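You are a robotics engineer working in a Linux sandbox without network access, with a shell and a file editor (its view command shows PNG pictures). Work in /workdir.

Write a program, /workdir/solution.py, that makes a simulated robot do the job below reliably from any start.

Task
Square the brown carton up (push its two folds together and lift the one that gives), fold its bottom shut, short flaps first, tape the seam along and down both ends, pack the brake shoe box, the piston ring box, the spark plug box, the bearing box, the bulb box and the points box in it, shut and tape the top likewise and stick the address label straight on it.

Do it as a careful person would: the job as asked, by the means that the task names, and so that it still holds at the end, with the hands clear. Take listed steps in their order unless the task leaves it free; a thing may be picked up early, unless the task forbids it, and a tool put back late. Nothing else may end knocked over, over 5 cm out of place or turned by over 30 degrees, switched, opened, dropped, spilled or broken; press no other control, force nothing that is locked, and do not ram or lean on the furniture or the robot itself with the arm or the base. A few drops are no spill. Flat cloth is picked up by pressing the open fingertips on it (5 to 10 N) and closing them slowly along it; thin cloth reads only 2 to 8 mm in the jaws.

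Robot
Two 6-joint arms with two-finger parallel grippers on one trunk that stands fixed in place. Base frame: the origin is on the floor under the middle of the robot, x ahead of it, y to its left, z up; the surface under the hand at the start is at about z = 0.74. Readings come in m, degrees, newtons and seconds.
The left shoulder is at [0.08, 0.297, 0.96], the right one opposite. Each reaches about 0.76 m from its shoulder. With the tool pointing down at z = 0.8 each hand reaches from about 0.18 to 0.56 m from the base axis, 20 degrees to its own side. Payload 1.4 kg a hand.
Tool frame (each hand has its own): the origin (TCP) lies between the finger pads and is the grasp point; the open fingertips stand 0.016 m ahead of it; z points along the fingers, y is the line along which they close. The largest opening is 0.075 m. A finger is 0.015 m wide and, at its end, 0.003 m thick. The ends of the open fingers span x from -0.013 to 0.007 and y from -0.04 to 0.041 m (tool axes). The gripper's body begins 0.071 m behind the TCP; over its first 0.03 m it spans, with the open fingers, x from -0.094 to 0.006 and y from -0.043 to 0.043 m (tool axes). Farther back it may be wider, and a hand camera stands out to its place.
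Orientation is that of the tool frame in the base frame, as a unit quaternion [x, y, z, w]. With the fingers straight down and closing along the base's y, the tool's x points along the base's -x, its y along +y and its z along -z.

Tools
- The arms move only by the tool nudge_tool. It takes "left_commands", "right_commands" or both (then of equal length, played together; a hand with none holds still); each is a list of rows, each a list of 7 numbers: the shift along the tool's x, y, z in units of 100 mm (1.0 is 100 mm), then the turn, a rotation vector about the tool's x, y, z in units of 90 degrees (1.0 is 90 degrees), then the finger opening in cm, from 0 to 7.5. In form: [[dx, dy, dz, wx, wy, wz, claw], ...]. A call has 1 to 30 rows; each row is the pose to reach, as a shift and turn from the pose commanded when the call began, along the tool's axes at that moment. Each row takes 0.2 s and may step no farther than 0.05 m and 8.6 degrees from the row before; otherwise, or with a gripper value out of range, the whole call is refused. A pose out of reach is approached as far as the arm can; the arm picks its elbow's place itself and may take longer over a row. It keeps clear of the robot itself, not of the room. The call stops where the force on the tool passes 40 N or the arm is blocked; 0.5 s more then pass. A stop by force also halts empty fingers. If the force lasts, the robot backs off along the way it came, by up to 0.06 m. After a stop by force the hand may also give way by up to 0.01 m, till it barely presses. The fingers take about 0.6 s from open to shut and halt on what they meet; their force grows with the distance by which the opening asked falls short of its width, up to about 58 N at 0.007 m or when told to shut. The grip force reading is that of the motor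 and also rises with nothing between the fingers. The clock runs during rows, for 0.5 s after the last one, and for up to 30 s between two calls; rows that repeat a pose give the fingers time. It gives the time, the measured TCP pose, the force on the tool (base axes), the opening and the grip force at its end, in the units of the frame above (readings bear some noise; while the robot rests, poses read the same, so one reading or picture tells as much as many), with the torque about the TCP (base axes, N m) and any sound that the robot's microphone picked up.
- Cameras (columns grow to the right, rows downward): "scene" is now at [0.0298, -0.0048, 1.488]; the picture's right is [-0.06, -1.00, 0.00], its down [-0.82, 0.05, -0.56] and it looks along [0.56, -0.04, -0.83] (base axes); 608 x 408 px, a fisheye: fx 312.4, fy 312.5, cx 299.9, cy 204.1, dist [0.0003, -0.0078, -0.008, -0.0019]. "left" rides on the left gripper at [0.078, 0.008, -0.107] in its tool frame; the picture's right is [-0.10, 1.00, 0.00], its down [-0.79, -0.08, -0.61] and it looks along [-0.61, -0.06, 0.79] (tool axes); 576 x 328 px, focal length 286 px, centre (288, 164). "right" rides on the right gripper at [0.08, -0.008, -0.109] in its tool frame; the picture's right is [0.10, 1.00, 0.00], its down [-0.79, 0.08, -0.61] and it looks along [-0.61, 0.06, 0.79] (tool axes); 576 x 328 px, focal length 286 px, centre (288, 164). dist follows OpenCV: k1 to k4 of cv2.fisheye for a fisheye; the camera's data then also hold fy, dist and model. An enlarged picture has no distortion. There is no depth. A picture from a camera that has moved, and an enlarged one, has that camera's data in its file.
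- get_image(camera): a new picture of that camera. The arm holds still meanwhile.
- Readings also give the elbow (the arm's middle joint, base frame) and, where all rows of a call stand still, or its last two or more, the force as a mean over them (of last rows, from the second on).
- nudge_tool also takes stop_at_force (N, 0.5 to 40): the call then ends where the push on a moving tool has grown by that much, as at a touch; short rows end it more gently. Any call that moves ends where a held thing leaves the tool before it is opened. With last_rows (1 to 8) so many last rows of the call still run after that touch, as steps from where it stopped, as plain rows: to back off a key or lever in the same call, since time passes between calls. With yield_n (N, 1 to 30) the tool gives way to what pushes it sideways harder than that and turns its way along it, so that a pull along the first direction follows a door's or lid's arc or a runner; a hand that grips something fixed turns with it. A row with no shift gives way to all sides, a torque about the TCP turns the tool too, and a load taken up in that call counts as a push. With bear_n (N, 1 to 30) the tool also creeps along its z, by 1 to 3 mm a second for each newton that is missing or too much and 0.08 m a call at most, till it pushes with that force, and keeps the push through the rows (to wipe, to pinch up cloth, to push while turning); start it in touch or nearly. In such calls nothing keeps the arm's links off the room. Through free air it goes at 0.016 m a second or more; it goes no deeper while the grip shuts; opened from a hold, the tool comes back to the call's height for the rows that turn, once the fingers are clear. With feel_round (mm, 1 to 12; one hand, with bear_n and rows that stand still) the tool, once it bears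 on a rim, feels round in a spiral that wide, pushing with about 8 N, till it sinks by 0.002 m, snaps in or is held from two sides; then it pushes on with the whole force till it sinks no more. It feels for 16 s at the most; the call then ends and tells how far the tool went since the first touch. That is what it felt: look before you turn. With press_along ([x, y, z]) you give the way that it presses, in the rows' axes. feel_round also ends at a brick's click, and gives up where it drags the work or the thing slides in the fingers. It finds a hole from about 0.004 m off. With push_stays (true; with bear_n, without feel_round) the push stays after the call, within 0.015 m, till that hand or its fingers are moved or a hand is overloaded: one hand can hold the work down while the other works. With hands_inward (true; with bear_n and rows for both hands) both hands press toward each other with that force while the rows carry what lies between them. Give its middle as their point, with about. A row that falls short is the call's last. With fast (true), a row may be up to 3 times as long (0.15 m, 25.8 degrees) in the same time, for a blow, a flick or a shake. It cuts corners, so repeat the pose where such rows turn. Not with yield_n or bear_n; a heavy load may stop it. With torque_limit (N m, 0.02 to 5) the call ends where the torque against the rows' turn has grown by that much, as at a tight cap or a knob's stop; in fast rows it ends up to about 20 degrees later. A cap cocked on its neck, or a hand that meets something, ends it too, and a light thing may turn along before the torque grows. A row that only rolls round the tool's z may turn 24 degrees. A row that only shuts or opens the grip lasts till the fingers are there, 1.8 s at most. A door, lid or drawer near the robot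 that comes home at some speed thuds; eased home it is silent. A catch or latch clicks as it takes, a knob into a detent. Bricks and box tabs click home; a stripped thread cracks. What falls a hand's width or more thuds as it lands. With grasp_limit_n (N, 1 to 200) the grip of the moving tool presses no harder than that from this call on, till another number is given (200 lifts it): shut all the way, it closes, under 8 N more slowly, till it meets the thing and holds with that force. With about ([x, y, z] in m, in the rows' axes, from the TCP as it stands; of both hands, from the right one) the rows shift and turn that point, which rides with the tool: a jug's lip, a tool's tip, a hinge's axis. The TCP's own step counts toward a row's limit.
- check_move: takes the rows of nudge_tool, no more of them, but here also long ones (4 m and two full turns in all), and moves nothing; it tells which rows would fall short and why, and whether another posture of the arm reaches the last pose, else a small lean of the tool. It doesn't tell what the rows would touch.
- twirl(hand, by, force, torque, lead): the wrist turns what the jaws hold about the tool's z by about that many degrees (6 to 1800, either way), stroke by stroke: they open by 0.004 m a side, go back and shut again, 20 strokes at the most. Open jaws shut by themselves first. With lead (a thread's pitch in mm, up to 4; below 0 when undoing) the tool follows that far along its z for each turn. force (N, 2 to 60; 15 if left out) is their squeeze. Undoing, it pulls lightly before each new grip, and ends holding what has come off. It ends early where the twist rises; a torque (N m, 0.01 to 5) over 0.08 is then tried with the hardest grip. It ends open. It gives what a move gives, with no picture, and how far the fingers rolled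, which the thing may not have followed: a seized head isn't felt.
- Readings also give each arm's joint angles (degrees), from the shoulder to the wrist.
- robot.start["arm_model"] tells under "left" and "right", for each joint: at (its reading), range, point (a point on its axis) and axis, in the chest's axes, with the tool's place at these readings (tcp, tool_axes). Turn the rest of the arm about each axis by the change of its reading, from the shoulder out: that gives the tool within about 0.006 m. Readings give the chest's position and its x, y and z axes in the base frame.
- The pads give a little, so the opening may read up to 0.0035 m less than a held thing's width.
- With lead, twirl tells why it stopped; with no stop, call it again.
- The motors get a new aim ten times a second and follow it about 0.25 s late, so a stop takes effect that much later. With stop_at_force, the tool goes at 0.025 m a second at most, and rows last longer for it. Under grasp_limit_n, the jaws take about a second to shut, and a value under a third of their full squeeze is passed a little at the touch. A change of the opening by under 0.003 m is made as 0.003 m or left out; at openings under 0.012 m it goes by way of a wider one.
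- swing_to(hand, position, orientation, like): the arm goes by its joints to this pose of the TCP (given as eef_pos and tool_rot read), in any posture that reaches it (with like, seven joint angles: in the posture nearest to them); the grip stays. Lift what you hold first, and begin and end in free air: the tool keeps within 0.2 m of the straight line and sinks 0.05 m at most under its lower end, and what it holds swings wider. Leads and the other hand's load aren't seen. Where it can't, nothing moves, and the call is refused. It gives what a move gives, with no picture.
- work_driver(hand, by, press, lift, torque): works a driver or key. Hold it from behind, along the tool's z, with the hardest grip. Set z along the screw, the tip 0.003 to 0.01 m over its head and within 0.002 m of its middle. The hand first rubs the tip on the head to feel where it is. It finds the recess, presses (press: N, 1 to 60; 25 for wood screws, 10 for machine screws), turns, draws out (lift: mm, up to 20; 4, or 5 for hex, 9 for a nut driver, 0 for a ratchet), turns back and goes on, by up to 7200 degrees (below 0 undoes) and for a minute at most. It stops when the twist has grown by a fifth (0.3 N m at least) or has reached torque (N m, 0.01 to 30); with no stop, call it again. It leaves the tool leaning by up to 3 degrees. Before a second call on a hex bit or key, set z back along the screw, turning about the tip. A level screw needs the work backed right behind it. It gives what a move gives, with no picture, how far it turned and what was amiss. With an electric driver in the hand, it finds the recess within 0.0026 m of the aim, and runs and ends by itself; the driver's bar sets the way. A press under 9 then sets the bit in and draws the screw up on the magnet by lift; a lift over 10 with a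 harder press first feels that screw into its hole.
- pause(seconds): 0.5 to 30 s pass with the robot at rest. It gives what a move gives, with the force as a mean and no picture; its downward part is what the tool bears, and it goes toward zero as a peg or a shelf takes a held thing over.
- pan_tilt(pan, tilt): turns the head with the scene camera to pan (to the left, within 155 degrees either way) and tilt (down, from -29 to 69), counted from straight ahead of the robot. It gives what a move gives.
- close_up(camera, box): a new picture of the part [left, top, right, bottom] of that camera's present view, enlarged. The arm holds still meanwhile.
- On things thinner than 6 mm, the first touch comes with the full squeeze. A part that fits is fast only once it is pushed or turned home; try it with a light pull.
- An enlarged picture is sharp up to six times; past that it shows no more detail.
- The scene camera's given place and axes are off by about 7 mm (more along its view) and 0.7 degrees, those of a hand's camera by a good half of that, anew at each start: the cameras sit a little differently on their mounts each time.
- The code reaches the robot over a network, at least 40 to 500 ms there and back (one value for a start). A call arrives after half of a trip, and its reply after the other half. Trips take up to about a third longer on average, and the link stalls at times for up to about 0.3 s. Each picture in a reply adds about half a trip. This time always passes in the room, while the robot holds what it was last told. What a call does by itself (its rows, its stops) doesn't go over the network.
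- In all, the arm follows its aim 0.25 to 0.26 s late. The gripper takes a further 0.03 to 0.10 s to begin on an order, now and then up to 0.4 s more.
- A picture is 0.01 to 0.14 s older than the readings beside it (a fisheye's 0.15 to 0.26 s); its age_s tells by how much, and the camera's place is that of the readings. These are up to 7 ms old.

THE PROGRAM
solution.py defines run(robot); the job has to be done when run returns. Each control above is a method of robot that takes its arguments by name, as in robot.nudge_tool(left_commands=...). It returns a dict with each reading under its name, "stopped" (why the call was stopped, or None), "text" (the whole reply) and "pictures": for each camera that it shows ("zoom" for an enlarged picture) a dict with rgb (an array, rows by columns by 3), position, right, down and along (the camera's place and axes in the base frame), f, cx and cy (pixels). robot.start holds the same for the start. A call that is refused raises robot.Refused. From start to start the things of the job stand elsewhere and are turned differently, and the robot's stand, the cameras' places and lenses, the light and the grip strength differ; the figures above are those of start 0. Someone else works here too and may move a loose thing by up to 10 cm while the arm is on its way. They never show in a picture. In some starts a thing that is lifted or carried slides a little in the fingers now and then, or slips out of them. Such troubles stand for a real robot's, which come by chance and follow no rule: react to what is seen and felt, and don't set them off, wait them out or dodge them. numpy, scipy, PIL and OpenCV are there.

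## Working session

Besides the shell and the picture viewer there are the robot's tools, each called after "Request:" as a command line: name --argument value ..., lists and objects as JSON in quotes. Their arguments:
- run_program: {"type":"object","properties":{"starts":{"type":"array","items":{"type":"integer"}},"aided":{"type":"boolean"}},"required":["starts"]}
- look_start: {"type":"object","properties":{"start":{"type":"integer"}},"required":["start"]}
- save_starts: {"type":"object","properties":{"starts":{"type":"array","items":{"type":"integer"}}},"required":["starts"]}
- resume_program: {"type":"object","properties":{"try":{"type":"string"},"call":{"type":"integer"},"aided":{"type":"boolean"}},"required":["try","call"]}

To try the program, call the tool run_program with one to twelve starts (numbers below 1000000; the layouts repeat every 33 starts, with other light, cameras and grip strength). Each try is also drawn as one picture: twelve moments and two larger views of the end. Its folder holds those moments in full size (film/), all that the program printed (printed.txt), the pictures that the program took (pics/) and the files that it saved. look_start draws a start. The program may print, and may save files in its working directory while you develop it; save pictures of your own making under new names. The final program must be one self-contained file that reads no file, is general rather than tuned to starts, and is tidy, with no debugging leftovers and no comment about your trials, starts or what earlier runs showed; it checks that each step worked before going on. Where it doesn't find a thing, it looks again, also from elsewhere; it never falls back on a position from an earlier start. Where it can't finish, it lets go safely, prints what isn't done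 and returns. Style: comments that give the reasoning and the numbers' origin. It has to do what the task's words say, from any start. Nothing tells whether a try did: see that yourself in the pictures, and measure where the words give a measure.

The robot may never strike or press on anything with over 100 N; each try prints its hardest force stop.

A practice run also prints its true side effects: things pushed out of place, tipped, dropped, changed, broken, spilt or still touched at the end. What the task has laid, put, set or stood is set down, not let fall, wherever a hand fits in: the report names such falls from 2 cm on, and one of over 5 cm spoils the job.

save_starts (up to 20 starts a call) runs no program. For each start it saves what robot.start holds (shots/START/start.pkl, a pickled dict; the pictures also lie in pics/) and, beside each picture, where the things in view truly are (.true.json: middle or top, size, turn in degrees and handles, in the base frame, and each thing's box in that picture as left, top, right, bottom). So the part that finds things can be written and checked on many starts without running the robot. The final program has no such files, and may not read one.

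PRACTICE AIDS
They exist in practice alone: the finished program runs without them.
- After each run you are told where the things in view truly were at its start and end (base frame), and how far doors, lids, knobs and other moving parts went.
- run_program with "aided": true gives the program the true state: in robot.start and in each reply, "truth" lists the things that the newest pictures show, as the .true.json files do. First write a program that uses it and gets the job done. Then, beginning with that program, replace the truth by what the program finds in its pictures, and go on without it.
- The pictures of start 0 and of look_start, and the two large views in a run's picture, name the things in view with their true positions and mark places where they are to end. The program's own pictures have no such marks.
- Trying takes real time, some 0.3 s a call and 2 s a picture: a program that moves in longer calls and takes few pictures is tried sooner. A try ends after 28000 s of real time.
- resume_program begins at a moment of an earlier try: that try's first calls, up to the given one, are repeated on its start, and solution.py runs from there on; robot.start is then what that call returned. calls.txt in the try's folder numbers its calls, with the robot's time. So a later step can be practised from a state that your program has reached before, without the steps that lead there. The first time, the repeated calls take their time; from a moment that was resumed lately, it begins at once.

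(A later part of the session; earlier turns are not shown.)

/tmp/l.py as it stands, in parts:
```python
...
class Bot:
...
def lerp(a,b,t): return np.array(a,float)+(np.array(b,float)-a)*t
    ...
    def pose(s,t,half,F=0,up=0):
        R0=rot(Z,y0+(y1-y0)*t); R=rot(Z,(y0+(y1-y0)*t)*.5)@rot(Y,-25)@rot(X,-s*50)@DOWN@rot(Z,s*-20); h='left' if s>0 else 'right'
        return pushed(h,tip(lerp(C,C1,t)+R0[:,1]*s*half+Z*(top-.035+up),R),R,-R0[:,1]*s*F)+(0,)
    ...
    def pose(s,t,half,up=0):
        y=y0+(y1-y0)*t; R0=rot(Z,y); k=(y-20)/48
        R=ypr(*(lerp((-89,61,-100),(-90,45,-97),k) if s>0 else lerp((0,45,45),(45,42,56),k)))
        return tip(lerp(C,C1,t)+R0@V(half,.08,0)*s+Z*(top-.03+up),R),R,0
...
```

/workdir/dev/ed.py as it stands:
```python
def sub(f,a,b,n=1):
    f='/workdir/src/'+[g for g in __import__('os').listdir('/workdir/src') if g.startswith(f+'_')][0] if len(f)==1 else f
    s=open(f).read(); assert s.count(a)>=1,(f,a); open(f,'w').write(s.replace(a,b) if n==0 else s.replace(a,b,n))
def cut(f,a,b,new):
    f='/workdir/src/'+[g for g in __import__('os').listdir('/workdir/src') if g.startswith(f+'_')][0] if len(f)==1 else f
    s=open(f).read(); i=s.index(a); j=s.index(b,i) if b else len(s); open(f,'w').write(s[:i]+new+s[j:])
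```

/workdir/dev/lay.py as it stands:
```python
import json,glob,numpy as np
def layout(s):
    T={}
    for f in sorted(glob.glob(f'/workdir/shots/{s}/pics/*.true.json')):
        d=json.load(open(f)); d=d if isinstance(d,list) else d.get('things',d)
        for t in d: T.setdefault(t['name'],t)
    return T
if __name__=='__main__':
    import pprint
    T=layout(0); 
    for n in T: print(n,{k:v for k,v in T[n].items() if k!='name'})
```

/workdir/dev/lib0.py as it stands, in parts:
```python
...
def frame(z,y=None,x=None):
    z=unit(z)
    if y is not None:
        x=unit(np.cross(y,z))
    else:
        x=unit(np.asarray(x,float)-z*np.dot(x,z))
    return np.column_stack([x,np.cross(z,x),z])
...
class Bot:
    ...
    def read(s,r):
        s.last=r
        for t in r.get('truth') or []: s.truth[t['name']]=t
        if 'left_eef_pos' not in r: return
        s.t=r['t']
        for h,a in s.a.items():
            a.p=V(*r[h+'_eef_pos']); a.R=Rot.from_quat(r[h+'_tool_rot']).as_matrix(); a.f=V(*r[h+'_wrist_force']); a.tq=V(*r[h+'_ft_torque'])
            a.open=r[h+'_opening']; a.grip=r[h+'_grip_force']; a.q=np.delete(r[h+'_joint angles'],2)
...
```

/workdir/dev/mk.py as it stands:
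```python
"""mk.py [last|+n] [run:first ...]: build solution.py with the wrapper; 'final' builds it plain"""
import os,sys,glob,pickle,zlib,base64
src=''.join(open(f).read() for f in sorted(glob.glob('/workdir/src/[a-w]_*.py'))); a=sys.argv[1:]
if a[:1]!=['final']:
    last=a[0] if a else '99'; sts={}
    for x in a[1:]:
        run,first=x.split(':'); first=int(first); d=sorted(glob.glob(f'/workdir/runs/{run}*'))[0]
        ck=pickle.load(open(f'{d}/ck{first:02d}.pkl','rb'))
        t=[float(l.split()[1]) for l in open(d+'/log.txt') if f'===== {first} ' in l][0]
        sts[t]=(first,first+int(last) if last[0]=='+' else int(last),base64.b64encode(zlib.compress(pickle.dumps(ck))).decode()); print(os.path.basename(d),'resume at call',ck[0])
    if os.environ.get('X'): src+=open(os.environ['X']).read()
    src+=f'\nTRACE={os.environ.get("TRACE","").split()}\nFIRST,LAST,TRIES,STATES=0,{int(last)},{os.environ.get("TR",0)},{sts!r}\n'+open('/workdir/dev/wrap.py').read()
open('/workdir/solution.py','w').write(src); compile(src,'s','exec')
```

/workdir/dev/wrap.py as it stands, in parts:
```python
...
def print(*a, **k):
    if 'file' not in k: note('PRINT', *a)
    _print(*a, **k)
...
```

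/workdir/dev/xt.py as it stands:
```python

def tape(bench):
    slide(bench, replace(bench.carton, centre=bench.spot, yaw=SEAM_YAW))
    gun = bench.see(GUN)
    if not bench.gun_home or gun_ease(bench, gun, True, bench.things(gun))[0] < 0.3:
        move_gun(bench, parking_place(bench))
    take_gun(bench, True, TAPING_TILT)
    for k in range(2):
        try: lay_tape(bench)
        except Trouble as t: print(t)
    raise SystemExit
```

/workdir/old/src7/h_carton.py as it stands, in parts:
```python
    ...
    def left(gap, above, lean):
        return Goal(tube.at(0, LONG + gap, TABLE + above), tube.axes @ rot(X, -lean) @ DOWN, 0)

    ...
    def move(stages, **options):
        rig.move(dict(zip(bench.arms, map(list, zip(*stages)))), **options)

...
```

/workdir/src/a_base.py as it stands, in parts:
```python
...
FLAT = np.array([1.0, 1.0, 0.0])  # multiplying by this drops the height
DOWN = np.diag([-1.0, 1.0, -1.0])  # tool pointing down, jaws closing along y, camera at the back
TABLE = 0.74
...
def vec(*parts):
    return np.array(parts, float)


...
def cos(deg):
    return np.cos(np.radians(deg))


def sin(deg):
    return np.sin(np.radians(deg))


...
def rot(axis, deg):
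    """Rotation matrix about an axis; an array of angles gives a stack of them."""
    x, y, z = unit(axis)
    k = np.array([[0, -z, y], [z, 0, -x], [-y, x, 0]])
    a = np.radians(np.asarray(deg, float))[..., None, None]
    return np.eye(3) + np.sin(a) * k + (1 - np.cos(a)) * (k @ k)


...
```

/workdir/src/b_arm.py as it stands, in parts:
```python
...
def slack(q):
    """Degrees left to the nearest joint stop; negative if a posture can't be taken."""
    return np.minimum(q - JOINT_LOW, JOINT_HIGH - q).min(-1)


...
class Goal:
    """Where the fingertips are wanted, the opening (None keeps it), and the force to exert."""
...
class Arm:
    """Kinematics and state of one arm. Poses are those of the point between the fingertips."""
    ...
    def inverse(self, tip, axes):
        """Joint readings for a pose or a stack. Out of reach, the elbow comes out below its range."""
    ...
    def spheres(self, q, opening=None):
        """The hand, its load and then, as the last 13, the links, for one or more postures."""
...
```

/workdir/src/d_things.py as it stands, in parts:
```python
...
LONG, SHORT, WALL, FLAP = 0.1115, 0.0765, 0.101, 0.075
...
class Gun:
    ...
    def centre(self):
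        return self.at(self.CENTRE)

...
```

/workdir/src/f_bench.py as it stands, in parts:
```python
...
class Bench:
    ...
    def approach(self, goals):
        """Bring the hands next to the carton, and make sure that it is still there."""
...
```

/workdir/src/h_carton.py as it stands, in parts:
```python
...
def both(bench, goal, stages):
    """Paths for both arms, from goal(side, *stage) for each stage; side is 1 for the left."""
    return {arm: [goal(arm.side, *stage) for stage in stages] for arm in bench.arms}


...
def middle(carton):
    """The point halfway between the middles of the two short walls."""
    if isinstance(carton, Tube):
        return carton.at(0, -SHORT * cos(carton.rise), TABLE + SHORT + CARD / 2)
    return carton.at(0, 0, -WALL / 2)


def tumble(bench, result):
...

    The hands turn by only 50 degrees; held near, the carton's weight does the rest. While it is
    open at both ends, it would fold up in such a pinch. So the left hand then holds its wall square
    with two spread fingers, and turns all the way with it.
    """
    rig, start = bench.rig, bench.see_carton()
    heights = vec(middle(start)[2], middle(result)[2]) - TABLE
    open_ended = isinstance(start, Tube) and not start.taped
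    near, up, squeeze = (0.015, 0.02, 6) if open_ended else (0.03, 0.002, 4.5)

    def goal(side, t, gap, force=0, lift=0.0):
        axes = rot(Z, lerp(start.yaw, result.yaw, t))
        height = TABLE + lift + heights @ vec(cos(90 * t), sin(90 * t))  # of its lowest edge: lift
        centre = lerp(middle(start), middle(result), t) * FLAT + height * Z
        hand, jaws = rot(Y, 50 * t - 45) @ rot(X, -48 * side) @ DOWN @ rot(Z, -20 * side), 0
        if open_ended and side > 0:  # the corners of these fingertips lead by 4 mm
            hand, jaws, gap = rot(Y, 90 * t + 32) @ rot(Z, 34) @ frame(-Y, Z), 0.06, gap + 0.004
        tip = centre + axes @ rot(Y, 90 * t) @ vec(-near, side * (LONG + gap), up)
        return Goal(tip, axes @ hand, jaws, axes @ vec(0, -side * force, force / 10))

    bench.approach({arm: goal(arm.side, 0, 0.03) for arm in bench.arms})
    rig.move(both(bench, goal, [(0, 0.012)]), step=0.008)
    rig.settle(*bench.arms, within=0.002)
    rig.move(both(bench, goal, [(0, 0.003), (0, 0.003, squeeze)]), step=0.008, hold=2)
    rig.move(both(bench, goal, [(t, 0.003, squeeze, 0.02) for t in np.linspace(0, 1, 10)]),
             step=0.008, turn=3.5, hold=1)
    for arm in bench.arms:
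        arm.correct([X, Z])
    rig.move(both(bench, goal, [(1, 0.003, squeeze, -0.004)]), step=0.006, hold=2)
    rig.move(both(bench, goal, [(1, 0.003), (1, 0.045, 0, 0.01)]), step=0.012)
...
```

```bash
cd /workdir/dev; python - <<'E'
exec(open('/workdir/dev/ed.py').read())
sub('h',"""    near, up, squeeze = (0.015, 0.02, 6) if open_ended else (0.03, 0.002, 4.5)
""","""    near, up, squeeze = (0.015, 0.02, 6) if open_ended else (0.03, 0.002, 4.5)
    spin = np.interp(start.centre[1], (0.05, 0.18), (32, 50))  # keeps the left wrist within its range
""")
sub('h',"rot(Y, 90 * t + 32) @","rot(Y, 90 * t + spin) @")
E
cat dry.py | head -70; N=4 timeout 500 python dry.py 4 10 2 2>&1 | tail -30 | cut -c1-200
```

```text
exec(open('base.py').read())
from lay import layout
import traceback
STIFFNESS=STIFFNESS*1e6
def quat(R): return Rotation.from_matrix(R).as_quat()
class Robot:
    class Refused(Exception): pass
    def __init__(s):
        s.P={'left':(vec(.2994,.2535,.9553),DOWN,.075),'right':(vec(.272,-.022,.956),DOWN,.075)}; s.t=0; s.calls=0; s.pics=0; s.start=s.reply(); s.hook=None
    def reply(s):
        r=dict(stopped=None,text='heard: rip',t=s.t)
        for h,(p,R,o) in s.P.items(): r[h+'_eef_pos']=p; r[h+'_tool_rot']=quat(R); r[h+'_opening']=o
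        return r
    def pause(s,seconds): s.t+=seconds; return s.reply()
    def nudge_tool(s,left_commands=None,right_commands=None,**k):
        C={h:np.array(c) for h,c in(('left',left_commands),('right',right_commands)) if c}; P0=dict(s.P); s.calls+=1
        for i in range(len(next(iter(C.values())))):
            for h,c in C.items():
                p,R,_=P0[h]; n=(p+R@c[i,:3]*.1,R@turned(c[i,3:6]*90),c[i,6]/100)
                assert norm(n[0]-s.P[h][0])<.05 and norm(turn_between(n[1],s.P[h][1]))<8.6,(h,i,norm(n[0]-s.P[h][0]))
                s.P[h]=n[:2]+(max(n[2],W.get(h,0)),)
            s.t+=.2; s.hook(C)
        s.t+=.7; return s.reply()
W={}; LASTN=[0]
class FakeEyes:
    def __init__(s,rig): s.head={'position':vec(.03,0,1.488)}; s.edge,s.wall=EDGE,WALLY; s.card=lying((EDGE+.6,WALLY+.55),0,vec(.1,.2,.17))
    def seek(s,what,f,*a): robot.pics+=1; return f(*a)
    def balance(s): return True
    def room(s): return True
    def carton(s,g,o=()): return g[0] if bench.carton else TUBE
    def gun(s,near): return bench.items.get(GUN,GUN0)
    def held_gun(s,a,h): return h
    def label(s,near,h,size=0):
        held=bench.right.load and bench.right.load.name==LABEL
        if held: s.taken=True
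        taken=getattr(s,'taken',False)
        if h==LABEL_HEIGHT: return None if taken else LABEL0
        return Block(label_spot(bench.carton,0,0),rot(Z,bench.carton.yaw+90),LABEL_HALF) if taken and not held else None
    def boxes(s,names,c): return {n:BX[n] for n in names}
    def box(s,n,g,c): robot.pics+=1; return g
    def clutter(s,k): return [lying((EDGE+.22,WALLY+1.08+.1),0,vec(.18,.1,.025))]
    def fingertip(s,arm):
        robot.pics+=1
        class V:
            def remount(s,m): pass
            def project(s,t): return vec(0,0)
            def scale(s,t): return 1
        return V(),vec(0,0)
Eyes=FakeEyes
_lift,_lg,_sv,_cal,_pd,_tb,_tu=Bench.lift,Bench.let_go,Arm.solve,calibrate,Bench.put_down,take_box,turn_box
def lift(b,arm,load,f): LASTN[0]=load.name; W[arm.name]=load.width-.002; _lift(b,arm,load,f)
def let_go(b,arm,o): W.pop(arm.name,0); _lg(b,arm,o)
def put_down(b,arm,t): NOTE.append('>%.2f,%.2f'%tuple(t.centre[:2])); _pd(b,arm,t)
Bench.lift,Bench.let_go,Bench.put_down=lift,let_go,put_down
def calibrate(b):
    if not os.environ.get('C'): return
    _cal(b)
    for a in b.arms: a.calibrate(np.zeros(6),np.zeros(3))
def take_box(b,arm,name,g): NOTE.append('%s:%s(%d,%d%s)'%(arm.name[0],name[:3],g.tilt,g.inset*1e3,',l%d,s%d'%(g.lean,g.skew) if g.lean or g.skew else '')); _tb(b,arm,name,g)
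def turn_box(b,name):
    r=_tu(b,name); NOTE.append(('TURN ' if r else 'STUCK ')+name[:3]); return r
_tt=touch_table
def touch_table(b,a,x):
    r=_tt(b,a,x)
    if not r: NOTE.append('notouch')
    return r
def solve(s,tip,axes):
    q=_sv(s,tip,axes); t,a=s.chain(q)[:2]; l=norm(turn_between(a,axes))
    if l>M.get('lean',(2,))[0]: M['lean']=(round(l),s.name,tip.round(2).tolist(),'miss %.0f'%(norm(t-tip)*1e3))
    return q
== start 4 0.343 -0.433
   looking over the table t=4 calls=1 pics=10 cpu 0 {}
   making room t=118 calls=53 pics=30 cpu 4 {} l:poi(-2,22) >0.38,0.43 l:spa(14,40) >0.53,0.50 r:pis(52,9) >0.38,0.32 l:pis(-2,22) >0.50,0.56
   squaring the carton t=177 calls=68 pics=35 cpu 2 {'lean': (18, 'right', [0.47, 0.2, 0.84], 'miss 0')}
   standing it on its top t=202 calls=76 pics=40 cpu 1 {'lean': (14, 'left', [0.46, 0.35, 0.84], 'miss 0')}
== start 10 0.293 -0.483
   looking over the table t=4 calls=1 pics=10 cpu 0 {}
   making room t=84 calls=40 pics=25 cpu 3 {} l:bra(-2,40) >0.41,0.43 l:poi(2,22) >0.51,0.44 l:pis(-2,22) >0.35,0.52
   squaring the carton t=143 calls=55 pics=30 cpu 1 {'lean': (3, 'left', [0.44, 0.36, 0.79], 'miss 0'), 'lbra': -0.001}
   standing it on its top t=168 calls=63 pics=35 cpu 0 {'lean': (8, 'left', [0.42, 0.29, 0.84], 'miss 0')}
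== start 2 0.343 -0.533
   looking over the table t=4 calls=1 pics=10 cpu 0 {}
   making room t=111 calls=53 pics=30 cpu 3 {} l:bul(-2,35) >0.41,0.38 l:spa(-2,40) >0.40,0.45 l:bea(18,22) >0.49,0.41 l:pis(56,9,l0,s-20) >0.58,0.41
   squaring the carton t=170 calls=68 pics=35 cpu 1 {'lean': (4, 'right', [0.47, 0.1, 0.84], 'miss 0')}
   standing it on its top t=196 calls=76 pics=40 cpu 0 {'lean': (4, 'left', [0.44, 0.19, 0.89], 'miss 0')}
```

```bash
cd /workdir/dev; grep -n "def squaring_place" -A14 ../src/g_boxes.py; cat > /tmp/s.py <<'E'
exec(open('base.py').read())
L=Arm('left')
for cx,cy in ((.42,.05),(.45,.08),(.43,.15),(.47,.2),(.47,.24),(.38,.03),(.36,.12)):
    out=[]
    for sp,sl in product(range(0,91,6),range(10,56,6)):
        m=99;z=9
        for t in np.linspace(0,1,7):
            c=lerp(vec(cx,cy,TABLE+.08),vec(cx-.01,max(.03,cy-.06),TABLE+.127),t)+.02*Z; ax=rot(Z,10*t)
            tip=c+ax@rot(Y,90*t)@vec(-.015,LONG+.007,.02); R=ax@rot(Y,90*t+sp)@rot(Z,sl)@frame(-Y,Z)
            q=L.inverse(tip,R); m=min(m,slack(q)); L.aim=Goal(tip,R,.06); b=L.spheres(q); z=min(z,(b[:,2]-b[:,3]).min()-TABLE-.02*(t==0))
        out.append((round(min(m,z*1e3)),sp,sl,round(m)))
    print(cx,cy,sorted(out)[::-1][:5], [o for o in out if o[1:3]==(30,34)])
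E
python /tmp/s.py
```

```text
229:def squaring_place(bench):
230-    """Where the flat carton is squared: the right hand needs room between it and the gun."""
231-    return Tube(vec(bench.spot[0] + 0.025, max(0.02, beside_gun(bench) + 0.34), 0), 0, 0)
232-
233-
234-def make_room(bench):
235-    """Clear the boxes from where the carton will be squared and turned, and from behind there."""
236-    x, y = squaring_place(bench).centre[:2]
237-    left = packing_place(bench).centre[1] + 0.11
238-    zone = [lying((0.5, left - 0.4), 0, vec(0.4, 0.4, 0.05)),
239-            lying((x - 0.01, max(y + 0.19, left + 0.04) - 0.4), 0, vec(0.16, 0.4, 0.05)),
240-            lying((x + 0.045, y + 0.15), 0, vec(0.06, 0.1, 0.05))]  # the left hand lies low here
241-    # Boxes are put down 5 mm clear of the zone, so that one put a little short may stay.
242-    wider = [replace(part, half=part.half + 0.005) for part in zone]
243-    names = list(BOXES)
0.42 0.05 [(14, 36, 28, 14), (14, 36, 22, 14), (14, 30, 28, 14), (14, 30, 22, 14), (14, 24, 22, 14)] [(11, 30, 34, 11)]
0.45 0.08 [(16, 24, 34, 16), (16, 24, 28, 16), (15, 30, 28, 15), (14, 18, 28, 14), (13, 24, 40, 13)] [(12, 30, 34, 12)]
0.43 0.15 [(8, 18, 40, 8), (7, 18, 46, 7), (5, 24, 40, 5), (4, 24, 46, 4), (2, 24, 52, 2)] [(-11, 30, 34, -11)]
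0.47 0.2 [(7, 12, 46, 7), (1, 12, 52, 1), (1, 6, 40, 1), (-2, 18, 46, -2), (-2, 12, 40, -2)] [(-30, 30, 34, -30)]
0.47 0.24 [(1, 12, 52, 1), (-1, 6, 46, -1), (-5, 12, 46, -5), (-8, 6, 52, -8), (-9, 18, 52, -9)] [(-51, 30, 34, -51)]
0.38 0.03 [(13, 42, 22, 13), (10, 42, 28, 10), (10, 36, 22, 10), (10, 30, 16, 10), (9, 48, 22, 9)] [(1, 30, 34, 1)]
0.36 0.12 [(4, 36, 40, 4), (1, 36, 46, 1), (1, 30, 40, 1), (0, 42, 40, 0), (-2, 36, 52, -2)] [(-9, 30, 34, -9)]
```

```bash
cd /workdir/dev; python - <<'E'
exec(open('/workdir/dev/ed.py').read())
cut('h',"    spin = np.interp(start.centre[1]","    bench.approach({arm: goal(arm.side, 0, 0.03) for arm in bench.arms})\n    rig.move(both(bench, goal, [(0, 0.012)])",'''
    def goal(side, t, gap, force=0, lift=0.0, spread=None):
        axes = rot(Z, lerp(start.yaw, result.yaw, t))
        height = TABLE + lift + heights @ vec(cos(90 * t), sin(90 * t))  # of its lowest edge: lift
        centre = lerp(middle(start), middle(result), t) * FLAT + height * Z
        hand, jaws = rot(Y, 50 * t - 45) @ rot(X, -48 * side) @ DOWN @ rot(Z, -20 * side), 0
        if open_ended and side > 0:  # the corners of these fingertips lead by 4 mm
            spin, splay = spread or easiest
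            hand, jaws = rot(Y, 90 * t + spin) @ rot(Z, splay) @ frame(-Y, Z), 0.06
            gap += 0.004
        tip = centre + axes @ rot(Y, 90 * t) @ vec(-near, side * (LONG + gap), up)
        return Goal(tip, axes @ hand, jaws, axes @ vec(0, -side * force, force / 10))

    def least_slack(spread):
        path = [goal(1, t, 0, lift=0.02, spread=spread) for t in np.linspace(0, 1, 5)]
        return min(slack(bench.left.inverse(pose.tip, pose.axes)) for pose in path)

    easiest = max(product(range(6, 43, 6), range(22, 53, 6)), key=least_slack)
''')
E
sed -n '/^def tumble/,/^def stand_on/p' ../src/h_carton.py | sed -n 28,36p; N=4 timeout 500 python dry.py 4 10 2 2>&1 | grep "standing"; X=xt.py TRACE=lay_tape python mk.py +1 086_start38:12 086_start38:6 086_start43:3 086_start37:3
```

```text
        return min(slack(bench.left.inverse(pose.tip, pose.axes)) for pose in path)

    easiest = max(product(range(6, 43, 6), range(22, 53, 6)), key=least_slack)
    bench.approach({arm: goal(arm.side, 0, 0.03) for arm in bench.arms})
    rig.move(both(bench, goal, [(0, 0.012)]), step=0.008)
    rig.settle(*bench.arms, within=0.002)
    rig.move(both(bench, goal, [(0, 0.003), (0, 0.003, squeeze)]), step=0.008, hold=2)
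    rig.move(both(bench, goal, [(t, 0.003, squeeze, 0.02) for t in np.linspace(0, 1, 10)]),
             step=0.008, turn=3.5, hold=1)
   standing it on its top t=203 calls=76 pics=40 cpu 0 {'lean': (2, 'right', [0.49, -0.12, 0.89], 'miss 0')}
   standing it on its top t=167 calls=63 pics=35 cpu 0 {}
   standing it on its top t=195 calls=76 pics=40 cpu 0 {'lean': (2, 'right', [0.49, -0.12, 0.89], 'miss 0')}
086_start38 resume at call 955
086_start38 resume at call 299
086_start43 resume at call 467
086_start37 resume at call 176
```

Request:
resume_program --try "086_start38" --call 299 --aided true

```text
start 38: the program ran to its end; ended at 960 s after 278 calls; force stops 0; side effects: pk gun is still touched; picture: runs/088_start38/film.png
truly, at the start (base frame, m): brake shoe box middle [0.629, 0.398, 0.758], turned 78.0 degrees; brown carton inside top [0.438, 0.046, 0.818], turned -111.0 degrees; piston ring box middle [0.698, 0.112, 0.749], turned 132.0 degrees; spark plug box middle [0.458, 0.372, 0.753], turned 19.0 degrees; bearing box middle [0.36, 0.402, 0.751], turned -19.0 degrees; bulb box middle [0.34, 0.277, 0.759], turned -109.0 degrees; points box middle [0.635, 0.245, 0.752], turned 132.0 degrees; address label middle [0.598, -0.497, 0.815], turned -92.0 degrees; brown carton back bottom flap middle [0.343, -0.079, 0.751], turned to 0.0 degrees (shut 90.0, open 0.0); brown carton front bottom flap middle [0.397, 0.061, 0.742], turned to 0.0 degrees (shut 90.0, open 0.0); brown carton back wall middle [0.426, -0.11, 0.751], turned to 178.0 degrees (shut 90.0, open 0.0); brown carton left bottom flap middle [0.413, 0.093, 0.748], turned to 0.0 degrees (shut 90.0, open 0.0); brown carton left wall middle [0.492, 0.062, 0.748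], turned to 2.0 degrees (shut 90.0, open 0.0); brown carton back top flap middle [0.509, -0.142, 0.751], turned to 0.0 degrees (shut 90.0, open 0.0); brown carton front top flap middle [0.562, -0.002, 0.742], turned to 0.0 degrees (shut 90.0, open 0.0); brown carton left top flap middle [0.571, 0.032, 0.748], turned to 0.0 degrees (shut 90.0, open 0.0)
truly, at the end (base frame, m): brown carton middle [0.39, -0.045, 0.866], turned -28.0 degrees; brake shoe box middle [0.629, 0.398, 0.758], turned 78.0 degrees; brown carton inside top [0.425, 0.023, 0.911], turned -28.0 degrees; piston ring box middle [0.361, 0.317, 0.749], turned -107.0 degrees; spark plug box middle [0.458, 0.372, 0.753], turned 19.0 degrees; bearing box middle [0.36, 0.402, 0.751], turned -19.0 degrees; bulb box middle [0.439, 0.448, 0.759], turned -153.0 degrees; points box middle [0.635, 0.245, 0.752], turned 132.0 degrees; address label middle [0.598, -0.497, 0.815], turned -92.0 degrees; red tape gun middle [0.251, 0.114, 1.123], turned -20.0 degrees; brown carton left bottom flap middle [0.362, 0.055, 0.91], turned to 94.3 degrees (shut 90.0, open 0.0); brown carton left wall middle [0.329, 0.074, 0.866], turned to 87.5 degrees (shut 90.0, open 0.0); brown carton front bottom flap middle [0.408, -0.011, 0.917], turned to 90.2 degrees (shut 90.0, open 0.0); brown carton back bottom flap middle [0.449, 0.055, 0.917], turned to 89.9 degrees (shut 90.0, open 0.0); brown carton back wall middle [0.467, 0.089, 0.866], turned to 92.5 degrees (shut 90.0, open 0.0); brown carton right bottom flap middle [0.494, -0.011, 0.913], turned to 89.9 degrees (shut 90.0, open 0.0)
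truly, parts that move: brown carton back bottom flap turns from 90 (shut) to 0 (open) degrees: 0 at the start, -0.1 to 90.3 on the way, 89.9 at the end; brown carton front bottom flap turns from 90 (shut) to 0 (open) degrees: 0 at the start, -0.5 to 90.4 on the way, 90.2 at the end; brown carton back wall turns from 90 (shut) to 0 (open) degrees: 178 at the start, 45 to 178 on the way, 92.5 at the end; brown carton left bottom flap turns from 90 (shut) to 0 (open) degrees: 0 at the start, 0 to 159.5 on the way, 94.3 at the end; brown carton left wall turns from 90 (shut) to 0 (open) degrees: 2 at the start, 2 to 135 on the way, 87.5 at the end; brown carton back top flap turns from 90 (shut) to 0 (open) degrees: 0 at the start, -0.1 to 3 on the way, 2.6 at the end; brown carton front top flap turns from 90 (shut) to 0 (open) degrees: 0 at the start, -2.2 to 2.2 on the way, -0.5 at the end; brown carton left top flap turns from 90 (shut) to 0 (open) degrees: 0 at the start, 0 to 0 on the way, -0 at the end
the tape has not been laid in one piece
the tape has not been laid in one piece
calls 577 t 959.9 real 989
```

Request:
resume_program --try "086_start37" --call 176 --aided true

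```text
start 37: the program ran to its end; ended at 340 s after 20 calls; force stops 0; side effects: none; picture: runs/089_start37/film.png
truly, at the start (base frame, m): brake shoe box middle [0.725, 0.493, 0.758], turned 98.0 degrees; brown carton inside top [0.483, 0.155, 0.818], turned -90.0 degrees; piston ring box middle [0.717, 0.002, 0.749], turned 22.0 degrees; spark plug box middle [0.578, 0.334, 0.753], turned 83.0 degrees; bearing box middle [0.688, 0.346, 0.751], turned -96.0 degrees; bulb box middle [0.42, 0.503, 0.759], turned -20.0 degrees; points box middle [0.414, 0.425, 0.752], turned 125.0 degrees; address label middle [0.643, -0.325, 0.815], turned -90.0 degrees; brown carton left bottom flap middle [0.443, 0.19, 0.748], turned to 0.0 degrees (shut 90.0, open 0.0); brown carton back bottom flap middle [0.439, 0.005, 0.751], turned to 0.0 degrees (shut 90.0, open 0.0); brown carton front bottom flap middle [0.439, 0.155, 0.742], turned to 0.0 degrees (shut 90.0, open 0.0); brown carton right bottom flap middle [0.443, -0.03, 0.744], turned to -0.0 degrees (shut 90.0, open 0.0); brown carton left wall middle [0.528, 0.19, 0.748], turned to 2.0 degrees (shut 90.0, open 0.0); brown carton back wall middle [0.528, 0.005, 0.751], turned to 178.0 degrees (shut 90.0, open 0.0); brown carton left top flap middle [0.613, 0.19, 0.748], turned to 0.0 degrees (shut 90.0, open 0.0); brown carton front top flap middle [0.617, 0.155, 0.742], turned to 0.0 degrees (shut 90.0, open 0.0)
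truly, at the end (base frame, m): brown carton middle [0.534, 0.036, 0.742], turned -99.0 degrees; brake shoe box middle [0.725, 0.493, 0.758], turned 98.0 degrees; brown carton inside top [0.49, 0.042, 0.818], turned -99.0 degrees; spark plug box middle [0.496, 0.486, 0.753], turned -3.0 degrees; bearing box middle [0.688, 0.346, 0.751], turned -96.0 degrees; bulb box middle [0.419, 0.515, 0.759], turned -26.0 degrees; points box middle [0.414, 0.47, 0.752], turned 147.0 degrees; address label middle [0.643, -0.325, 0.815], turned -90.0 degrees; brown carton right wall middle [0.517, -0.081, 0.818], turned to 85.5 degrees (shut 90.0, open 0.0); brown carton right bottom flap middle [0.433, -0.068, 0.818], turned to 0.1 degrees (shut 90.0, open 0.0); brown carton right top flap middle [0.601, -0.093, 0.818], turned to 0.1 degrees (shut 90.0, open 0.0); red tape gun middle [0.562, -0.198, 0.769], turned 5.0 degrees; brown carton back wall middle [0.533, 0.024, 0.895], turned to 94.5 degrees (shut 90.0, open 0.0); label feeder middle [0.669, -0.325, 0.777], turned -90.0 degrees; brown carton left bottom flap middle [0.466, 0.149, 0.818], turned to 6.1 degrees (shut 90.0, open 0.0); brown carton back bottom flap middle [0.445, 0.038, 0.895], turned to -0.6 degrees (shut 90.0, open 0.0)
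truly, parts that move: brown carton left bottom flap turns from 90 (shut) to 0 (open) degrees: 0 at the start, -0.4 to 18.4 on the way, 6.1 at the end; brown carton back bottom flap turns from 90 (shut) to 0 (open) degrees: 0 at the start, -1.5 to 0.4 on the way, -0.6 at the end; brown carton front bottom flap turns from 90 (shut) to 0 (open) degrees: 0 at the start, 0 to 1.1 on the way, 1 at the end; brown carton right bottom flap turns from 90 (shut) to 0 (open) degrees: -0 at the start, -0 to 0.1 on the way, 0.1 at the end; brown carton left wall turns from 90 (shut) to 0 (open) degrees: 2 at the start, 2 to 135 on the way, 85.5 at the end; brown carton back wall turns from 90 (shut) to 0 (open) degrees: 178 at the start, 45 to 178 on the way, 94.5 at the end; brown carton left top flap turns from 90 (shut) to 0 (open) degrees: 0 at the start, 0 to 0.2 on the way, 0.2 at the end; brown carton front top flap turns from 90 (shut) to 0 (open) degrees: 0 at the start, 0 to 0.3 on the way, 0.3 at the end
calls 196 t 339.3 real 284
```

```bash
cd /workdir; ls runs | tail -3
```

```text
087_start38
088_start38
089_start37
```

```bash
cd /workdir; python dev/tp.py 088; T=1 W=200 dev/l 089 | grep -v TRUE
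```

```text
0 n332 step6 y62 sk-2 heldT   [-19 7 9]   [-3 7 0]   [9 4 2] L -137,-49x-4(-161,-54/6 m0 f-4,-3) -128,-50(-152,-55/6 m0 f-4,-3) -102,-53(-129,-59/4 m0 f-6,-4) -99,-20R(-129,-25/7 m0 f-5,-7) -101,-12(-128,-17/7 m0 f-7,-4) -102,-10(-128,-15/7 m0 f-1,-8) -100,-4(-128,-9/7 m0 f-2,-7) -101,2(-130,-3/7 m0 f-1,-7) -99,6(-127,1/7 m0 f-2,-5) -97,11(-125,5/6 m0 f-1,-7) -96,14(-123,8/6 m0 f-2,-6) -71,21(-96,14/5 m0 f-6,-1) -63,18R(-87,14/6 m0 f-3,2) -64,16(-87,14/9 m0 f-4,3) -65,16(-87,14/9 m0 f2,-2) -43,16R(-69,14/12 m0 f-1,-0) -7,16R(-33,14/14 m0 f-4,2) L 14,13R(-10,14/20 m1 f-2,2) 31,10R(8,15/27 m0 f-1,-1) 46,7R(22,15/34 m0 f-1,0) 63,5(40,16/41 m0 f-1,2) 76,2(54,16/48 m0 f-1,1) 90,0R(70,16/54 m0 f0,2) 98,0(81,15/56 m0 f-1,1) 102,0(84,16/57 m0 f-1,-0) 105,0(86,17/57 m0 f-2,-0) 108,0(90,16/58 m0 f-2,0) 114,0(95,17/58 m0 f-2,-4) 121,-1(103,17/58 m0 f-3,-3) 128,-1(111,15/57 m0 f-2,-2) 141,-11(124,2/55 m0 f-2,-5) 143,-18x5(124,-3/56 m0 f-1,-3) 137,-21SR(124,-8/56 m0 f5,-2) 137,-28(124,-14/56 m0 f6,-2) 137,-45R(124,-30/56 m0 f6,-2) 138,-58R(125,-43/56 m0 f6,-1) 143,-61x4(127,-49/55 m0 f1,-4) 157,-66x-9(140,-55/50 m0 f2,-7) 179,-55(160,-47/44 m0 f1,-6) 201,-45(182,-40/38 m0 f2,-6) 222,-37(204,-35/31 m0 f1,-5) 243,-31S(222,-32/25 m0 f1,-6) 261,-23(239,-27/20 m0 f0,-6) L 215,58(196,55/18 m0 f0,-8)
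1 n459 step6 y62 sk-2 heldT   [-16 6 9]   [ 0 6 -0]   [11 4 1] L -150,-56(-162,-60/5 m-11 f-5,-4) -132,-54(-143,-59/5 m-11 f-5,-3) -112,-54(-128,-59/4 m-11 f-7,-4) -111,-24R(-130,-29/6 m-11 f-5,-8) -113,-15(-130,-20/6 m-11 f-2,-7) -113,-7(-129,-12/6 m-11 f-2,-7) -112,-4(-129,-9/6 m-11 f-2,-7) -112,2(-129,-2/6 m-11 f-2,-7) -110,8(-126,3/6 m-11 f-3,-5) -107,13(-121,9/5 m-11 f-2,-6) -83,19(-96,14/4 m-12 f-4,-2) -76,18SR(-88,14/5 m-12 f-5,3) -76,16(-89,14/8 m-12 f-3,2) -74,16(-88,14/8 m-12 f-3,2) -43,16R(-55,14/11 m-12 f-4,2) -5,15R(-18,14/13 m-12 f-3,1) L 15,13RR(3,14/19 m-12 f-2,2) 31,11(20,14/26 m-12 f-1,1) 46,8(32,15/34 m-12 f-1,-1) 64,6R(52,16/40 m-12 f-2,3) 77,4(66,16/47 m-12 f-2,1) 90,2(82,16/53 m-12 f-1,0) 96,2(89,16/56 m-12 f-1,-0) 102,2(93,16/56 m-12 f-1,-1) 106,2(98,16/56 m-12 f-0,-1) 109,2(101,16/57 m-12 f-2,-1) 115,1(108,15/57 m-12 f-2,-0) 122,0(120,8/55 m-12 f-2,-2) 132,-16(124,-3/55 m-12 f-1,-4) 133,-14x8(126,-2/55 m-12 f-0,-2) 133,-19x6(126,-6/55 m-12 f0,-3) 127,-21SR(124,-8/56 m-12 f4,-3) 127,-27(125,-14/55 m-12 f6,-4) 127,-41R(124,-28/56 m-12 f6,-2) 128,-56R(124,-43/56 m-12 f6,-2) 133,-60x4(128,-49/54 m-12 f0,-5) 148,-68x-5(141,-59/49 m-12 f-0,-6) 170,-56(163,-49/43 m-12 f1,-8) 191,-46(183,-43/37 m-12 f-0,-7) 212,-37(203,-36/31 m-12 f1,-5) 231,-31S(221,-32/25 m-12 f1,-5) 253,-23(242,-28/19 m-12 f-0,-7) L 214,61(207,57/17 m-12 f2,-5)
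178 303.4 ===== 3 standing it on its top real 245
179 303.4 carton Tube [0.5 0.306 -1.25 92.] T[0.505 0.307 0.742] y-2 t0
180 303.4 carton Tube [0.5 0.306 -1.25 92.] T[0.505 0.307 0.742] y-2 t0
180 303.4 > tumble
181 303.4 carton Tube [0.5 0.306 -1.25 92.] T[0.505 0.307 0.742] y-2 t0
184 313.5 l [0.489 0.455 0.839] e[0 1 1] r1 o59.6 r [0.484 0.168 0.842] e[1 1 3] r1 | T[0.505 0.307 0.742] y-2 t0
185 314.6 l [0.488 0.454 0.839] e[0 0 0] r1 o59.6 r [0.482 0.167 0.838] e[0 0 0] r1 | T[0.505 0.307 0.742] y-2 t0
186 314.6 carton Tube [0.5 0.304 0.75 92.] T[0.505 0.307 0.742] y-2 t0
187 316.2 l [0.488 0.437 0.839] e[-1 1 1] r1 o59.6 r [0.482 0.18 0.833] e[0 -5 -6] r1 | T[0.51 0.306 0.742] y0 t0
188 317.2 l [0.488 0.436 0.839] e[0 0 1] r1 o59.6 r [0.483 0.183 0.837] e[1 -2 -2] r1 | T[0.513 0.309 0.742] y2 t0
189 318.3 l [0.488 0.436 0.839] e[0 0 1] r1 o59.6 r [0.483 0.185 0.838] e[1 -1 0] r1 | T[0.515 0.31 0.742] y3 t0
190 320.4 l [0.487 0.43 0.838] e[-1 2 -1] r1 F6 o59.6 r [0.491 0.189 0.838] e[8 -5 0] r3 F6 | T[0.521 0.313 0.742] y7 t0
192 331.1 l [0.462 0.141 0.911] e[12 -10 9] r4 F6 o59.6 r [0.48 -0.073 0.894] e[-10 6 -7] r2 F6 | T[0.513 0.041 0.822] y-18 t30
193 332.9 l [0.457 0.141 0.884] e[7 -9 6] r5 F6 o59.6 r [0.488 -0.074 0.878] e[-3 6 0] r2 F6 | T[0.532 0.039 0.804] y-18 t23
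194 335.0 l [0.435 0.188 0.874] e[-8 -4 -17] r1 o59.6 r [0.508 -0.112 0.891] e[10 9 0] r3 | T[0.534 0.036 0.742] y-9 t0
196 339.3 carton Carton [0.484 0.024 -7.25 -0.188 -5. 17.5 -32.5 5.] T[0.534 0.036 0.742] y-9 t0
196 339.3 END real 284
```

```bash
cd /workdir; ls runs/088_start38/pics | wc -l; ls runs/088_start38/pics | grep png | sed -n '1,3p;$p'; ls runs/088_start38/*.jpg runs/088_start38/film; python - <<'E'
import cv2,numpy as np,glob
fs=sorted(glob.glob('runs/088_start38/pics/*zoom*.png')); print([f[-14:] for f in fs])
E
```

```text
260
345_zoom.png
347_scene.png
348_zoom.png
624_scene.png
runs/088_start38/o302_carton.jpg
runs/088_start38/o303_gun.jpg
runs/088_start38/o305_gun.jpg
runs/088_start38/o320_gun.jpg
runs/088_start38/o322_gun.jpg
runs/088_start38/o324_gun.jpg
runs/088_start38/o332_carton.jpg
runs/088_start38/o338_held.jpg
runs/088_start38/o348_carton.jpg
runs/088_start38/o459_carton.jpg
runs/088_start38/o465_held.jpg
runs/088_start38/o469_carton.jpg

runs/088_start38/film:
00_0s.png
01_775s.png
02_819s.png
03_868s.png
04_880s.png
05_903s.png
06_922s.png
07_928s.png
08_936s.png
09_942s.png
10_949s.png
11_960s.png
['s/345_zoom.png', 's/348_zoom.png', 's/349_zoom.png', 's/351_zoom.png', 's/367_zoom.png', 's/369_zoom.png', 's/371_zoom.png', 's/379_zoom.png', 's/386_zoom.png', 's/396_zoom.png', 's/507_zoom.png', 's/513_zoom.png', 's/517_zoom.png']
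```

```bash
cd /workdir; python - <<'E'
import cv2,numpy as np
a=cv2.imread('runs/088_start38/pics/507_zoom.png');b=cv2.imread('runs/088_start38/pics/513_zoom.png');print(a.shape,b.shape)
h=560
cv2.imwrite('v/m.png',np.hstack([cv2.resize(x,(int(x.shape[1]*h/x.shape[0]),h)) for x in (a,b)]))
E
```

```text
(608, 608, 3) (608, 608, 3)
```

View /workdir/v/m.png

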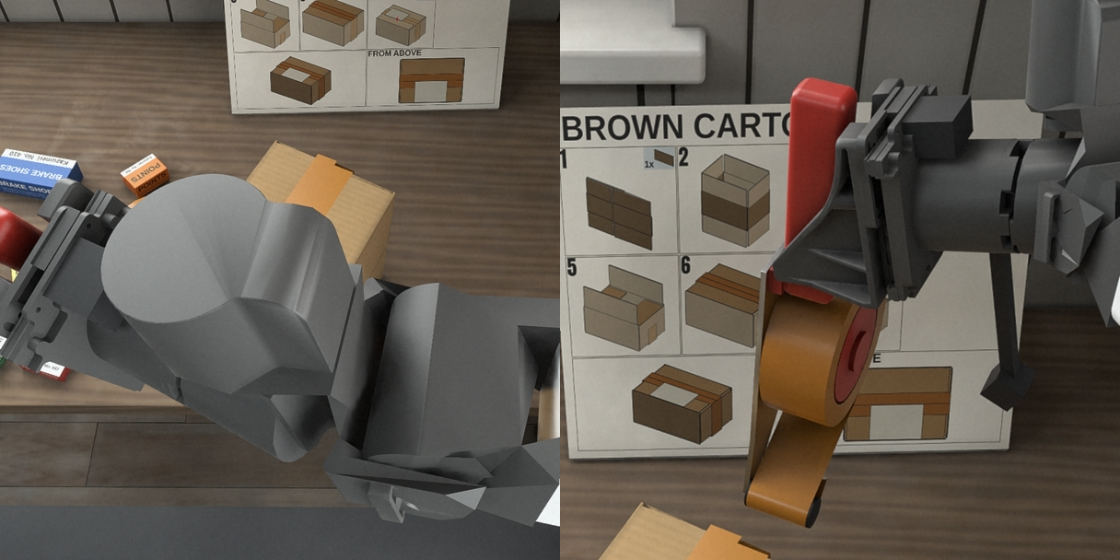

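```bash
cd /workdir; python - <<'E'
import cv2,numpy as np
a=cv2.imread('runs/088_start38/pics/517_zoom.png');b=cv2.imread('runs/088_start38/pics/348_zoom.png')
c=cv2.imread('runs/086_start38/o404_carton.jpg')
h=480
cv2.imwrite('v/m.png',np.hstack([cv2.resize(x,(int(x.shape[1]*h/x.shape[0]),h)) for x in (a[100:500,100:500],b,c) if x is not None]))
E
```

```text
(no output)
```

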